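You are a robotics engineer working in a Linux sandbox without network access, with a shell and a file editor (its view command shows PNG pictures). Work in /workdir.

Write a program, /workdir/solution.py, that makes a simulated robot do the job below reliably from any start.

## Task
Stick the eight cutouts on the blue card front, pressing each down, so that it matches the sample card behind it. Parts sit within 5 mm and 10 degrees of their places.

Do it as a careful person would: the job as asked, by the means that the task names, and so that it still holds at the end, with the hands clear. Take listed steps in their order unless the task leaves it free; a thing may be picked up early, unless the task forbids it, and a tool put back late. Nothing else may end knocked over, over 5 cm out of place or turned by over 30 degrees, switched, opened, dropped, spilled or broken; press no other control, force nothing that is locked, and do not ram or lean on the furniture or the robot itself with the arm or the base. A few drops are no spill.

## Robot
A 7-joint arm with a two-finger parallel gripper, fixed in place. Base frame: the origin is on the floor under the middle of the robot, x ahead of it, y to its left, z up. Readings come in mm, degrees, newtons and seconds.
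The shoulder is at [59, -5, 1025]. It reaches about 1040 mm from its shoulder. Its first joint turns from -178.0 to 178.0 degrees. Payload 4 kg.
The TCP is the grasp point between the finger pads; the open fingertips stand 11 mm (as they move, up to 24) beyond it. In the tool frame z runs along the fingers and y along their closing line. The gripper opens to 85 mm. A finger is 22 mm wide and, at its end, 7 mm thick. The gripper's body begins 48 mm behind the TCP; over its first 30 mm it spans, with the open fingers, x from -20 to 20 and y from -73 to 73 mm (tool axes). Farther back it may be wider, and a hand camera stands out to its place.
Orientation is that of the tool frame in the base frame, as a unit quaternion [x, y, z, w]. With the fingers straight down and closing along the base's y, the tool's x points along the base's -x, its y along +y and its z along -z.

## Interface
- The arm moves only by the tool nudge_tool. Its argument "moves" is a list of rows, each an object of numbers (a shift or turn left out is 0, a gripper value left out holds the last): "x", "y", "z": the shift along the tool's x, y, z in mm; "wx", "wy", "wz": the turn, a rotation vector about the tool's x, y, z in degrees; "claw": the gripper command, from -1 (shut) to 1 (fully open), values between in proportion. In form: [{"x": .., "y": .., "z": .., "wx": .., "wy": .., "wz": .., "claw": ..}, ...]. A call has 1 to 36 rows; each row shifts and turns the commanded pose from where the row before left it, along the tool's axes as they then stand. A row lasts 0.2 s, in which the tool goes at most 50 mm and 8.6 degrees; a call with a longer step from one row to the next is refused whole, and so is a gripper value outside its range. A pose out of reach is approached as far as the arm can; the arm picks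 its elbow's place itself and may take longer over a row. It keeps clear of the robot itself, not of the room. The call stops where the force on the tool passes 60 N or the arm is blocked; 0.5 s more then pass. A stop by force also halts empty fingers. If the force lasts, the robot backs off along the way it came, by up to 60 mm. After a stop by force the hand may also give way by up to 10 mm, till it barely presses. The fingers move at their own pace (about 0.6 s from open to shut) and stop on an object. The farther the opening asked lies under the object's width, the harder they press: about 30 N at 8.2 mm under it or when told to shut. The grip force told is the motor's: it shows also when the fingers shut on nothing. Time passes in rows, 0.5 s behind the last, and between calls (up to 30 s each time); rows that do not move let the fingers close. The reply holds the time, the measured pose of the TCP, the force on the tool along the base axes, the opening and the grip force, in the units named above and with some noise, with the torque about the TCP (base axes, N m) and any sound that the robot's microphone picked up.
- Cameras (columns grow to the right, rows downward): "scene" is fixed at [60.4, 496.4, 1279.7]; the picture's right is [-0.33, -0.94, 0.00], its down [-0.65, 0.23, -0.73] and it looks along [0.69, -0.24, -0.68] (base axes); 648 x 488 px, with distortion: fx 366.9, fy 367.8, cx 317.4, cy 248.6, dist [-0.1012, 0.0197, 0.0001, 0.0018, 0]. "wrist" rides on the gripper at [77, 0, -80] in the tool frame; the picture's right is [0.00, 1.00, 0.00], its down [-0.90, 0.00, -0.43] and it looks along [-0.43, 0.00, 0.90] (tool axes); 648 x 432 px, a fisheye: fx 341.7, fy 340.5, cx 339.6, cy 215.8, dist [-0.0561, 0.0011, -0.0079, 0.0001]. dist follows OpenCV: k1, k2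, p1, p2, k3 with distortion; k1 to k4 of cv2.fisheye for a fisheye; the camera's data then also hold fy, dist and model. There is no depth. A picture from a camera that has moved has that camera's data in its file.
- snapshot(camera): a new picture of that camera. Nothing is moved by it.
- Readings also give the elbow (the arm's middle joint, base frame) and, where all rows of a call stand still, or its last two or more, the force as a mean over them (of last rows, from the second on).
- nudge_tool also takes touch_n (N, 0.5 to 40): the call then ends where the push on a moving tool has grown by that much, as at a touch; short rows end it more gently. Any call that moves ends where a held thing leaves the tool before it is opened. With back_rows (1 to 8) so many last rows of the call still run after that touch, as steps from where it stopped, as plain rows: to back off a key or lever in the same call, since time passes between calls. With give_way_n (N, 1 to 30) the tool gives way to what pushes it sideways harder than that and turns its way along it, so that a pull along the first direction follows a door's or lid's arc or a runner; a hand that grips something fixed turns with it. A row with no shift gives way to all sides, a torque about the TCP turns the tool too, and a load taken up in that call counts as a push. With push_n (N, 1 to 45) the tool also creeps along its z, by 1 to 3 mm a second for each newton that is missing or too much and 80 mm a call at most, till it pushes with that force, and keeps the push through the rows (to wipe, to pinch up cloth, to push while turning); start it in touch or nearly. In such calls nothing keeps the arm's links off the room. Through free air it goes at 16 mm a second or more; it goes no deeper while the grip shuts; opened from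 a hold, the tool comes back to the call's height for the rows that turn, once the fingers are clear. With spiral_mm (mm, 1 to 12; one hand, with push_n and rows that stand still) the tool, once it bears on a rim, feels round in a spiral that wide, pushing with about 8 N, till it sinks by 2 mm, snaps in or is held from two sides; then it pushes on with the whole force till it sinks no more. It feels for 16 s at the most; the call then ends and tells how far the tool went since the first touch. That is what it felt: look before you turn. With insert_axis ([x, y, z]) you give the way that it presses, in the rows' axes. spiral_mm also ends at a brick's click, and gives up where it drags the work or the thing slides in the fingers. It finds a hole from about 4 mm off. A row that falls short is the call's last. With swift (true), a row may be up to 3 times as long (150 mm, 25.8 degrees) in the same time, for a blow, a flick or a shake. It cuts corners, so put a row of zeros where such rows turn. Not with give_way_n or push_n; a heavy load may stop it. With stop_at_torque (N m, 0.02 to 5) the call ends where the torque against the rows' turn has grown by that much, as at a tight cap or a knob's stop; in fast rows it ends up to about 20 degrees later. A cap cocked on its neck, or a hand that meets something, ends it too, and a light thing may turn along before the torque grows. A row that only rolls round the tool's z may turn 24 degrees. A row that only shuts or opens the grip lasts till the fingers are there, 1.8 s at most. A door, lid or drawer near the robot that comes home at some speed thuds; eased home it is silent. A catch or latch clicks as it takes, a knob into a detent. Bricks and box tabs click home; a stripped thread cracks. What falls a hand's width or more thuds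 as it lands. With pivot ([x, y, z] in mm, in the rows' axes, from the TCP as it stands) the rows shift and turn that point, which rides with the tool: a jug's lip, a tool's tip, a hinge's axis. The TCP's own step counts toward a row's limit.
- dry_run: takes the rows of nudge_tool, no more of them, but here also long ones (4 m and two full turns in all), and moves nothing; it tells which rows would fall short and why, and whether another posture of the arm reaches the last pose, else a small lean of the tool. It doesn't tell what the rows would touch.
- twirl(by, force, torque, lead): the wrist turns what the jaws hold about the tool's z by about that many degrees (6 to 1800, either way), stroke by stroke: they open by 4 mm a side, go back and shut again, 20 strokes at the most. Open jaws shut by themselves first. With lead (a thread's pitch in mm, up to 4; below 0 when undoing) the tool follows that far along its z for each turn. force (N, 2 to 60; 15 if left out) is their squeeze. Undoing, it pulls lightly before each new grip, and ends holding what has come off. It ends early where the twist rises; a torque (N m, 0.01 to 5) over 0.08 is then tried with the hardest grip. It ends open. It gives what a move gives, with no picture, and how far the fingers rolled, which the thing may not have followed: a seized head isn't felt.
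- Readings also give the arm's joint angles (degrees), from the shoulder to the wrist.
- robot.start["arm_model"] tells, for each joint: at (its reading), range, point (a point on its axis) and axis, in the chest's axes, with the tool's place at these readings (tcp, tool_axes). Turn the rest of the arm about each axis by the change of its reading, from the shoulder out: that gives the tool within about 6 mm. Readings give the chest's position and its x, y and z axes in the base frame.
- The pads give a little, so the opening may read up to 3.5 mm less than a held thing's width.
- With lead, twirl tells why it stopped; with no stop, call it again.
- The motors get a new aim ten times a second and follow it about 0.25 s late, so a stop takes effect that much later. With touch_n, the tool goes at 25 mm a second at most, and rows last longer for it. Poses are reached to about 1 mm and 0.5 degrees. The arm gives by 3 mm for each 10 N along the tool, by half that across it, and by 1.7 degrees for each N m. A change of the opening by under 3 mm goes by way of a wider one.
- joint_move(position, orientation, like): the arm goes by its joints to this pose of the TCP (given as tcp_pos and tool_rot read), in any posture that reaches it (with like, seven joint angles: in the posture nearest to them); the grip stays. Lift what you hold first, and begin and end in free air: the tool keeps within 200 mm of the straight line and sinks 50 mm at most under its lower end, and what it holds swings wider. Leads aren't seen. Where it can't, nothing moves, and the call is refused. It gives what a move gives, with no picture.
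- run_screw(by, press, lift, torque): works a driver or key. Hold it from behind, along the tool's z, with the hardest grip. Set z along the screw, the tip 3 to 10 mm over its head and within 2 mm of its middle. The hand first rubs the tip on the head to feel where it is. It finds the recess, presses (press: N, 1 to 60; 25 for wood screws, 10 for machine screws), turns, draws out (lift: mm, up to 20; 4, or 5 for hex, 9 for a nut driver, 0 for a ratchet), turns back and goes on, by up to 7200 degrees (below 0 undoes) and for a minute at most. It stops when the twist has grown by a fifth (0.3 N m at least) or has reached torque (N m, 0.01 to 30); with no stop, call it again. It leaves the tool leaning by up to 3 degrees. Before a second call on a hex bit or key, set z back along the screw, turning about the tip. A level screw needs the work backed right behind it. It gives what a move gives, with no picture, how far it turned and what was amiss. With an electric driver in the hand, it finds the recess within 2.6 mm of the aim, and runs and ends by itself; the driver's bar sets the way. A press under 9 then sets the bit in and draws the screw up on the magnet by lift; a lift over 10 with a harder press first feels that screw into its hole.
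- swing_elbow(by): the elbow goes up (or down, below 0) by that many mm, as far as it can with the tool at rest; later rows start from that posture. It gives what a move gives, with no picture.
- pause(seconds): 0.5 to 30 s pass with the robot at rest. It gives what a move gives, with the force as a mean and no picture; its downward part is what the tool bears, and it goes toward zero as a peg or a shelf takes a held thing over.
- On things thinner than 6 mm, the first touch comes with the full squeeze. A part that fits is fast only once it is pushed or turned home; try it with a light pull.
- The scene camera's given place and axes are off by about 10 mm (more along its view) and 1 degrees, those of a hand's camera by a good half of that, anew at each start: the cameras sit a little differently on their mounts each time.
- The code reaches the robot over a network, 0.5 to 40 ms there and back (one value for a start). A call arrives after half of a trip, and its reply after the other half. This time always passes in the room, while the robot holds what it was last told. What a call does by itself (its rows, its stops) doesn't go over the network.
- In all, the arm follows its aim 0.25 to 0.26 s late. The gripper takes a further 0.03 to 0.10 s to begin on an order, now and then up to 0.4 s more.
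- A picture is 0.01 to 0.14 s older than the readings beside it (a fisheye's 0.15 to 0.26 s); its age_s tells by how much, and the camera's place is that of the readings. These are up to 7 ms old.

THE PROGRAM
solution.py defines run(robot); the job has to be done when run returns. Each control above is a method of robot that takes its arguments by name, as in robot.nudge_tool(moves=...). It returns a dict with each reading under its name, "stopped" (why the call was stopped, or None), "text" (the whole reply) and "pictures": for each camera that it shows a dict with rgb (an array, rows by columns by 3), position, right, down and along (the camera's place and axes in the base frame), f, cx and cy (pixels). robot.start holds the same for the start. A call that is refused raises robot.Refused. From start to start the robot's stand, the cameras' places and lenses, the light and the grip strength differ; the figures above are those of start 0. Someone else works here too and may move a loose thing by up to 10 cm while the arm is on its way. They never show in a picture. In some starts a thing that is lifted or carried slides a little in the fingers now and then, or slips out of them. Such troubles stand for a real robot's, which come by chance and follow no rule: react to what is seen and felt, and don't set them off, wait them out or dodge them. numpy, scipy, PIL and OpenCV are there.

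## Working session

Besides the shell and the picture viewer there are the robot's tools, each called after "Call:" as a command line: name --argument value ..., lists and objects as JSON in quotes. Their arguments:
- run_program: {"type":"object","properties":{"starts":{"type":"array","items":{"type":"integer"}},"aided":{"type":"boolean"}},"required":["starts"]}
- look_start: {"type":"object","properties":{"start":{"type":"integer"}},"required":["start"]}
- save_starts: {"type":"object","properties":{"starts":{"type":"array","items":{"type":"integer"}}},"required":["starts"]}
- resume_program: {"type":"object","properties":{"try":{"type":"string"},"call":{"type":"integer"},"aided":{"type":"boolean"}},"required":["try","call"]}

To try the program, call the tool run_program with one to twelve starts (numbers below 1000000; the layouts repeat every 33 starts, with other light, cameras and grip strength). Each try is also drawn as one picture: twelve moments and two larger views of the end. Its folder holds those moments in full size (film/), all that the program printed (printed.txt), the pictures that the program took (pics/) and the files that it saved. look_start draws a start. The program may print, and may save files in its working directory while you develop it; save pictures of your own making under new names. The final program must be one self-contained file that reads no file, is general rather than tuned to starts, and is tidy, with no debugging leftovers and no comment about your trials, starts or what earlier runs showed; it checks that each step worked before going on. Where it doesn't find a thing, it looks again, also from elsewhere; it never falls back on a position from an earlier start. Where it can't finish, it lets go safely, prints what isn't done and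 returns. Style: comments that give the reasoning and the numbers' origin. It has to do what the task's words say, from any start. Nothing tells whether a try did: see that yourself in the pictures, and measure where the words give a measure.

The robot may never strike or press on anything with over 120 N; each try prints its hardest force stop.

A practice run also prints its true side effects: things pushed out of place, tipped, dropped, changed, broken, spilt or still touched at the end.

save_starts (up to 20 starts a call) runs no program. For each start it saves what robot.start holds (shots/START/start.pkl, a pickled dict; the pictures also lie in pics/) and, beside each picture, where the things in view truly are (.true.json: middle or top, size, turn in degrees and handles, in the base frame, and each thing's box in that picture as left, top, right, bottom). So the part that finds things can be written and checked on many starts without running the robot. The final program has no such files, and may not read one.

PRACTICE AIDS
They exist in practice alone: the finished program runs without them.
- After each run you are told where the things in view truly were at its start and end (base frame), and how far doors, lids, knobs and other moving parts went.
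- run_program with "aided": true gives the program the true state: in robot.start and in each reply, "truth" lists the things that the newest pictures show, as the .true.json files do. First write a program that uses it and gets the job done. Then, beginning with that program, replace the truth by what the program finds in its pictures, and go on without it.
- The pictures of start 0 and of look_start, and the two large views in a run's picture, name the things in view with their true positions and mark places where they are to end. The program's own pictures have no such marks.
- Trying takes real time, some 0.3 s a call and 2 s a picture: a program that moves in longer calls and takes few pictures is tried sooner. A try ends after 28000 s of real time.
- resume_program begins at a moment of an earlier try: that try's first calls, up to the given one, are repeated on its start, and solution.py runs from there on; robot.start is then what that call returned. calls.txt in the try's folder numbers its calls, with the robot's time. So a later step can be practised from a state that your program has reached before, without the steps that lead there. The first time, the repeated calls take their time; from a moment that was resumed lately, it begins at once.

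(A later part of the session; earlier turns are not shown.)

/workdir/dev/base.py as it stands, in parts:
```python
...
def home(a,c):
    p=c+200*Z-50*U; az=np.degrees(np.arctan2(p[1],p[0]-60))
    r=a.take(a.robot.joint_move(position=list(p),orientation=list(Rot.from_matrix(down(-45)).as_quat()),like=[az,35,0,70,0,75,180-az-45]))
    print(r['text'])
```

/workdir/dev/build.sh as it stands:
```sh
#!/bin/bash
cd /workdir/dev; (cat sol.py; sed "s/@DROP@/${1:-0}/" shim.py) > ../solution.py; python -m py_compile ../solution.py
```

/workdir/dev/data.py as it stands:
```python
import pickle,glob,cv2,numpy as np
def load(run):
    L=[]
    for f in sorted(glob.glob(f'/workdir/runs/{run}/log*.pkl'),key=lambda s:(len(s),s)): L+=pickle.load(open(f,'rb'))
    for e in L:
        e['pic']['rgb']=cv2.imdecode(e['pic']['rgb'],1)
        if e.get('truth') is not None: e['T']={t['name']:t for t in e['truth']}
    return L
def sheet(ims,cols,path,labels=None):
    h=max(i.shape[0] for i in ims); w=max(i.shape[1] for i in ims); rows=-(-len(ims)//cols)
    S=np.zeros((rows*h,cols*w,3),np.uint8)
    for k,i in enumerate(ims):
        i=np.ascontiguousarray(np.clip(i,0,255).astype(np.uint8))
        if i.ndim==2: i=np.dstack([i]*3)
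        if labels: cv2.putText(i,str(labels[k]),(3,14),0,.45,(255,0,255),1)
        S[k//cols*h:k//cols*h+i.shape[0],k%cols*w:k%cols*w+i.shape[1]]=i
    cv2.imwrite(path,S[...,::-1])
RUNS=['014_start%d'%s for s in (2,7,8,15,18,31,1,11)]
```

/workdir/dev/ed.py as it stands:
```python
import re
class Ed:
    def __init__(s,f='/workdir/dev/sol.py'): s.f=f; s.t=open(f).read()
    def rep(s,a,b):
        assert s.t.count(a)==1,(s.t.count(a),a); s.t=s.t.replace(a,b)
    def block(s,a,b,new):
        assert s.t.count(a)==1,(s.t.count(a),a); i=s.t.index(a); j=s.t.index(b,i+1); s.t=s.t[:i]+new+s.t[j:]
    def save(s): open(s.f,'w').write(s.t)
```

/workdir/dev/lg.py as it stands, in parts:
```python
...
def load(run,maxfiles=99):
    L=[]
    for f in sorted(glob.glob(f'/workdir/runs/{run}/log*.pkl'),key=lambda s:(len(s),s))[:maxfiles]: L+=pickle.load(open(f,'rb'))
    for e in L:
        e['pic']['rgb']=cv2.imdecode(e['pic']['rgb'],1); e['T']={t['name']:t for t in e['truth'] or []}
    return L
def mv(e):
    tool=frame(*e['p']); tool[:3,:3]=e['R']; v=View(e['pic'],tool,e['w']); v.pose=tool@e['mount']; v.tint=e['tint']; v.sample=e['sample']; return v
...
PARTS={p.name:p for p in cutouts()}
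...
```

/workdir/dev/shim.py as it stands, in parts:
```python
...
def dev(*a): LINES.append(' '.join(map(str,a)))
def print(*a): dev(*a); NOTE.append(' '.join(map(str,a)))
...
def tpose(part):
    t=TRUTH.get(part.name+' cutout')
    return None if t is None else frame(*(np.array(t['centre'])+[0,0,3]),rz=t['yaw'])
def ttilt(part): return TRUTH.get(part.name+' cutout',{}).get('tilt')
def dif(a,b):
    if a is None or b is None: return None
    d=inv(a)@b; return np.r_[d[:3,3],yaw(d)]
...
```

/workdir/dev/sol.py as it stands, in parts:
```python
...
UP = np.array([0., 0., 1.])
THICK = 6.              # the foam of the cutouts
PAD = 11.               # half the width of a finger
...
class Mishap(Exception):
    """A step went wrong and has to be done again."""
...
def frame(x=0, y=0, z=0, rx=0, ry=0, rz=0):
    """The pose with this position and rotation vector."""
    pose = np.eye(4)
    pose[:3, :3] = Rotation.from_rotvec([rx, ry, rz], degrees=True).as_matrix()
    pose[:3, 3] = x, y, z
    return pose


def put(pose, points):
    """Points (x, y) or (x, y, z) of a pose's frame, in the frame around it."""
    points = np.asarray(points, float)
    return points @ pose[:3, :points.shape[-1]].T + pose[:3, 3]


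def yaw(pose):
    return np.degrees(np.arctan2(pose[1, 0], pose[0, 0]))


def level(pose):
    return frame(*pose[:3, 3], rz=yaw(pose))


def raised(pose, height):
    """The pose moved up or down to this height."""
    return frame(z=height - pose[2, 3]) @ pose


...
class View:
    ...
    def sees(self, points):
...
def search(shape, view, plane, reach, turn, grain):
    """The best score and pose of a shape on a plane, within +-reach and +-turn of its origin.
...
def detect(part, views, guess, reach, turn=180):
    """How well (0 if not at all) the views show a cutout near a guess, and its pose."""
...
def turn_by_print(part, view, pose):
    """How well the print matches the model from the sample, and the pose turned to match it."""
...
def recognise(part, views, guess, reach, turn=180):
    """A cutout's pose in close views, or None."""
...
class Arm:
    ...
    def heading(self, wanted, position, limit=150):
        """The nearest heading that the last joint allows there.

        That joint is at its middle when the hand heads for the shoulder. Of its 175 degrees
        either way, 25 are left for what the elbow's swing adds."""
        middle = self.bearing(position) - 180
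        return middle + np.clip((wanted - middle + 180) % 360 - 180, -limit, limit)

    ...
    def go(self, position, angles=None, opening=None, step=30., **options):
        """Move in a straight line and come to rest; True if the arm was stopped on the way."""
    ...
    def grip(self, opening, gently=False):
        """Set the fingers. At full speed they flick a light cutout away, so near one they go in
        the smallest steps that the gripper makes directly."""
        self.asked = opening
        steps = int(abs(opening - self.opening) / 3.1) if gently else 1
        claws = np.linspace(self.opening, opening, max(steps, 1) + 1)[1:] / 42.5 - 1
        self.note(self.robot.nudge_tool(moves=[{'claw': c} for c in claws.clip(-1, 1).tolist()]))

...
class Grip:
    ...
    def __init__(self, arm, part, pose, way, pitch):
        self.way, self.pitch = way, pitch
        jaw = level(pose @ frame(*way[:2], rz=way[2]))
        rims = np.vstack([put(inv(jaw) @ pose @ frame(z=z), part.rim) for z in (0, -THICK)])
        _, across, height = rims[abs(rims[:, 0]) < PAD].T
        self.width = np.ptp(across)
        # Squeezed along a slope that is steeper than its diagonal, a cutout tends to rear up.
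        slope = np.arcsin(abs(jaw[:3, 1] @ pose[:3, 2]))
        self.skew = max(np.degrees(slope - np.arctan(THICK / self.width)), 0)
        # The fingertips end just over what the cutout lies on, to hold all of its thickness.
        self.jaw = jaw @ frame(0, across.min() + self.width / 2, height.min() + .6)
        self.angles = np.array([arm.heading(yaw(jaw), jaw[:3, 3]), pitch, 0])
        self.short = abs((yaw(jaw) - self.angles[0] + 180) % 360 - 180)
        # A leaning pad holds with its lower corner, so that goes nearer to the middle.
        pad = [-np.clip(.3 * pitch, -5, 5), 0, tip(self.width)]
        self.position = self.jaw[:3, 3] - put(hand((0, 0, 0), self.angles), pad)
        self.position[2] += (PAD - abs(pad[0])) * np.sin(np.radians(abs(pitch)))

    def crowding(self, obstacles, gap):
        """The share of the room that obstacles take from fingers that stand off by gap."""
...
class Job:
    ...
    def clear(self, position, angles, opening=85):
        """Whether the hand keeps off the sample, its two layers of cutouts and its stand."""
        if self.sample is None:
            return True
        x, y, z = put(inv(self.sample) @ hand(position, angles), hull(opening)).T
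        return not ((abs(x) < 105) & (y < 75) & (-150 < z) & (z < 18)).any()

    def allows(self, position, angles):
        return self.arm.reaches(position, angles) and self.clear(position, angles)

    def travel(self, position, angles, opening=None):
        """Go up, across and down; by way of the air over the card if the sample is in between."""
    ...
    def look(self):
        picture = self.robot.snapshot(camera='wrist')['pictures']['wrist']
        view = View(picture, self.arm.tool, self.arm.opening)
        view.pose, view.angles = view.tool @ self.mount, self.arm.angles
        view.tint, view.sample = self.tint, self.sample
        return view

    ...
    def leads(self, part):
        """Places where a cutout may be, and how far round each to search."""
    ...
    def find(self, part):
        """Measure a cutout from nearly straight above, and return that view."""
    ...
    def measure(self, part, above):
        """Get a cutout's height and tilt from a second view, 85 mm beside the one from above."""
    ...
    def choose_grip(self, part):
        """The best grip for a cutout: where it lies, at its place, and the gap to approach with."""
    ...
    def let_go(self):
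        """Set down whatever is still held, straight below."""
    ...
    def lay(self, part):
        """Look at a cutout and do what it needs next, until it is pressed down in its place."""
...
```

View /workdir/dev/v.png

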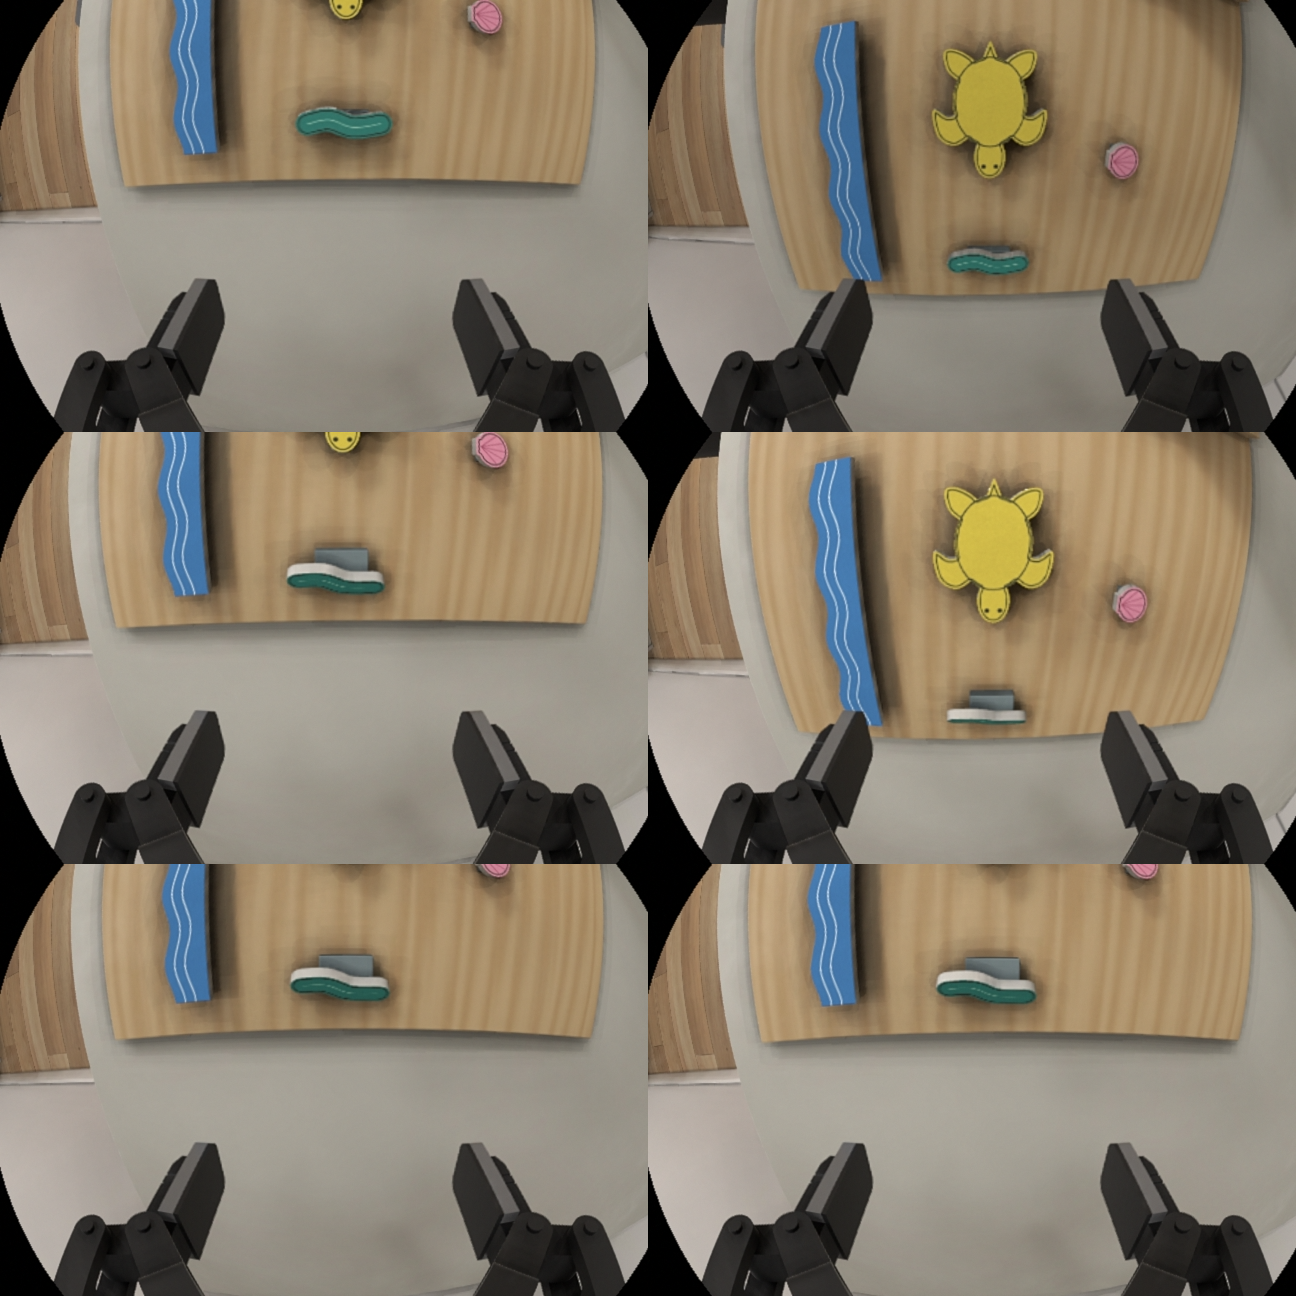

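```bash
cd /workdir/dev; python - <<'E'
from ed import Ed
e=Ed()
e.block('''        # The step tells most where it runs''','''        # The play in the joints puts up to 3 mm''','''        steps = [step for step in (put(frame(rz=turn), (85, 0)) for turn in range(0, 360, 45))
                 if self.allows(position + step, above.angles)]
        # A step tells most where it runs across much of the rim that stays in sight. But from one
        # side a leaning cutout shows little of its face, so the next best are tried too.
        steps.sort(key=lambda step: -((normals @ step) ** 2 * above.sees(rim - step)).sum())
        for step in steps[:5]:
            self.travel(position + step, above.angles)
            pose = recognise(part, [above, self.look()], part.pose, 20, 15)
            # It can't be lower than on the table, or much higher than on a cutout on a post.
            if pose is not None and -10 < pose[2, 3] - self.card[2, 3] < 25:
                break
        else:
            raise Mishap('no second view of it agrees with the first')
''')
e.rep('''    leans = [frame(rx=a) for a in (-50, -25, 25, 50)] + [frame(ry=a) for a in (-25, 25)]
''','''    leans = [lean for a in (-50, -25, 25, 50) for lean in (frame(rx=a), frame(ry=a))]
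''')
e.rep('''        self.failures = Counter()               # of each grip, since the cutout was last lifted
''','''        self.failures = Counter()               # of each grip, since the cutout was last lifted
        self.mishaps = 0                        # after each, it is looked at from another side
''')
e.rep('''        for tries, (guess, reach) in enumerate(self.leads(part)):''','''        for tries, (guess, reach) in enumerate(self.leads(part), part.mishaps):''')
e.rep('''                print(f'Trying the {part.name} again: {mishap}.')
''','''                print(f'Trying the {part.name} again: {mishap}.')
                part.mishaps += 1
''')
e.save()
E
awk 'length>100' sol.py
cat > resume.py <<'E'

_run2=run
def run(robot):
    r=robot.nudge_tool(moves=[{'z':-25}]*4+[{'x':0}]*3); r2=robot.snapshot(camera='wrist')
    robot.start.update(r); robot.start['pictures']=r2['pictures']; robot.start.setdefault('chest position',[0,0,1025])
    _run2(robot)
E
cat > only.py <<'E'

def assemble(j):
    for p in j.parts:
        if p.name in ONLY: j.lay(p)
Job.assemble=assemble
E
./build.sh 0; (cat resume.py only.py; echo "ONLY=['seaweed']") >> ../solution.py; grep -n "def find" -A24 sol.py | sed -n '/def find(/,$p'
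```

```text
908:    def find(self, part):
909-        """Measure a cutout from nearly straight above, and return that view."""
910-        distance = 160 + part.radius / 3
911-        sight = max(10, np.degrees(part.radius / distance) - 7)     # all of it in the picture
912-        for tries, (guess, reach) in enumerate(self.leads(part), part.mishaps):
913-            for _ in range(3):
914-                view = self.look_at(guess[:3, 3], distance, sight, -90 * (tries % 3))
915-                pose = recognise(part, [view], guess, 15, 30)
916-                if pose is None:
917-                    pose = recognise(part, [view], guess, reach)
918-                if pose is None:
919-                    break
920-                centred, guess = norm((pose - guess)[:2, 3]) < 15, level(pose)
921-                if centred:
922-                    part.pose = guess
923-                    if self.on_card(part):
924-                        self.track_card(view)
925-                    return view
926-        raise Unfinished(f'the {part.name} was not found')
927-
928-    def on_card(self, part):
929-        return FACE.depth(put(inv(self.card), part.pose[:3, 3])) > 0
930-
931-    def fits(self, part, view, limits):
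932-        """Whether a cutout, as just seen in this view, is within limits of its place."""
```

Call:
resume_program --try "051_start5512" --call 43 --aided true

```text
start 5512: the program ran to its end; ended at 319 s after 111 calls; force stops 0; side effects: none; picture: runs/052_start5512/film.png
truly, at the start (base frame, mm): sand bank cutout middle [325.0, 445.0, 759.0], turned -45.0 degrees; wave cutout middle [629.0, 141.0, 759.0], turned -45.0 degrees; turtle body cutout middle [668.0, 216.0, 759.0], turned -45.0 degrees; seaweed cutout middle [731.0, 152.0, 759.0], turned -45.0 degrees; fish cutout middle [410.0, 467.0, 759.0], turned -45.0 degrees; turtle shell cutout middle [346.0, 530.0, 759.0], turned -45.0 degrees; greeting cutout middle [428.0, 548.0, 759.0], turned -45.0 degrees; seashell cutout middle [739.0, 251.0, 759.0], turned -45.0 degrees; blue card front middle [509.0, 325.0, 750.0], turned -45.0 degrees; card project board middle [544.0, 361.0, 748.0], turned -45.0 degrees; sample card middle [618.0, 434.0, 807.0], turned -45.0 degrees
truly, at the end (base frame, mm): sand bank cutout middle [325.0, 445.0, 759.0], turned -45.0 degrees; wave cutout middle [629.0, 141.0, 759.0], turned -45.0 degrees; turtle body cutout middle [668.0, 216.0, 759.0], turned -45.0 degrees; seaweed cutout middle [461.0, 374.0, 754.0], turned -45.0 degrees; fish cutout middle [410.0, 467.0, 759.0], turned -45.0 degrees; turtle shell cutout middle [347.0, 530.0, 759.0], turned -45.0 degrees; greeting cutout middle [428.0, 548.0, 759.0], turned -45.0 degrees; seashell cutout middle [739.0, 251.0, 759.0], turned -45.0 degrees; blue card front middle [509.0, 325.0, 750.0], turned -45.0 degrees; card project board middle [544.0, 361.0, 748.0], turned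 -45.0 degrees; sample card middle [618.0, 434.0, 807.0], turned -45.0 degrees
All eight cutouts are pressed down in their places.
cpu 66 pictures 32 fmax 13
```

```bash
cd /workdir; cut -c1-200 runs/052*/dev.txt
```

```text
card [510.7 324.6 753.1] -45.10760614044636
  touch 30 True [ 0.  -0.7 -2.2] F [-0.4, -0.5, 0.5]
felt [510.7 324.6 750.9]
cal [509.3 325.4 750.9] -44.94 mount [ 76.4   0.5 -80.2] tint [ 96.7  98.1 105.1]
sample [  0.5 161.5  65.4] aweed[-68.3   0.4   6.   -0.1]  bank[ -0.2 -43.9   6.   -0. ] wave[-0.3 46.2  6.   0.3]  body[-3.9  3.1  6.  12.1] fish[59.4  4.2  6.   0.1] shell[-8.5  2.  12.  12.4] eting
survey aweed[-372.7  -43.6    1.9  -59.4]  bank[-0.1 -0.2 -0.1  0.4] wave[ 0.1 -0.2 -0.1  0.3]  body[ 0.5 -0.3 -0.1 -0.1] fish[ 1.6 -0.2 -0.1 -2.2] shell[ 0.6  0.6 -0.1  0.4] eting[ 0.9  0.9 -0.1 -0.2
  not recognised seaweed 15 log 11 guess off [-372.7  -43.6    1.9  -59.4] tilt 39
  not recognised seaweed 15 log 11 guess off [-372.7  -43.6    1.9  -59.4] tilt 39
  not recognised seaweed 15 log 17 guess off [-185.4 -139.6    4.6  -38.5] tilt 39
  not recognised seaweed 120 log 17 guess off [-185.4 -139.6    4.6  -38.5] tilt 39
  not recognised seaweed 15 log 19 guess off [-363.8  -43.7   -1.3  -68.8] tilt 39
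  not recognised seaweed 120 log 19 guess off [-363.8  -43.7   -1.3  -68.8] tilt 39
  not recognised seaweed 20 log 23 guess off [ 2.4  0.4 -2.7  3.4] tilt 39
238s call 57 log 24 measure seaweed err [ 2.   0.2 -0.6  0. ] tilt 40 true 39 at [290.5  32.    8.6 -12.1]
  grip [0. 0. 0.] [-57.   0.   0.] gap 6 width 49.4
  touch 0 False [ 0.9 -0.   0.3] F [-0.4, 0.1, 0.2]
  held 49.3
  not recognised seaweed 20 log 25 guess off [ 1.  -0.1 -4.5  1. ] tilt 42
  touch 8 True [-0.6  0.2  3.7] F [0.3, -0.5, 1.0]
  fits seaweed False seen [-5.  -1.1  0.  -1.6] true [-4.8 -0.7  0.1 -1.9] card [509.  325.6] -44.9
274s call 78 log 27 measure seaweed err [-0.2 -0.4 -0.   0.4] tilt 0 true 0 at [-73.3  -0.7   6.1  -1.7]
  grip [0. 0. 0.] [-46.6   0.    0. ] gap 6 width 49.0
  touch 0 False [-0.1 -0.1 -0.5] F [-0.5, 0.2, 0.4]
  held 48.6
  hand: seen [ 0.  -0.7  0.   0.1] true [ 0.  -0.3  0.5 -0. ] 0 cardz [749.0, 751.0]
  touch 8 True [-0.3 -0.7 -0. ] F [-0.9, -0.1, -0.2]
  fits seaweed True seen [0.1 0.2 0.  0.1] true [0.  0.4 0.1 0.1] card [508.8 325.2] -44.9
  touch 8 True [0.1 0.1 0.1] F [0.1, -0.9, 0.1]
  push 12.9 [-2.7, -2.9, 12.9] 780.7
  fits seaweed True seen [0.3 0.2 0.  0.1] true [0.2 0.6 0.1 0.1] card [508.5 325.2] -45.0
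All eight cutouts are pressed down in their places.
```

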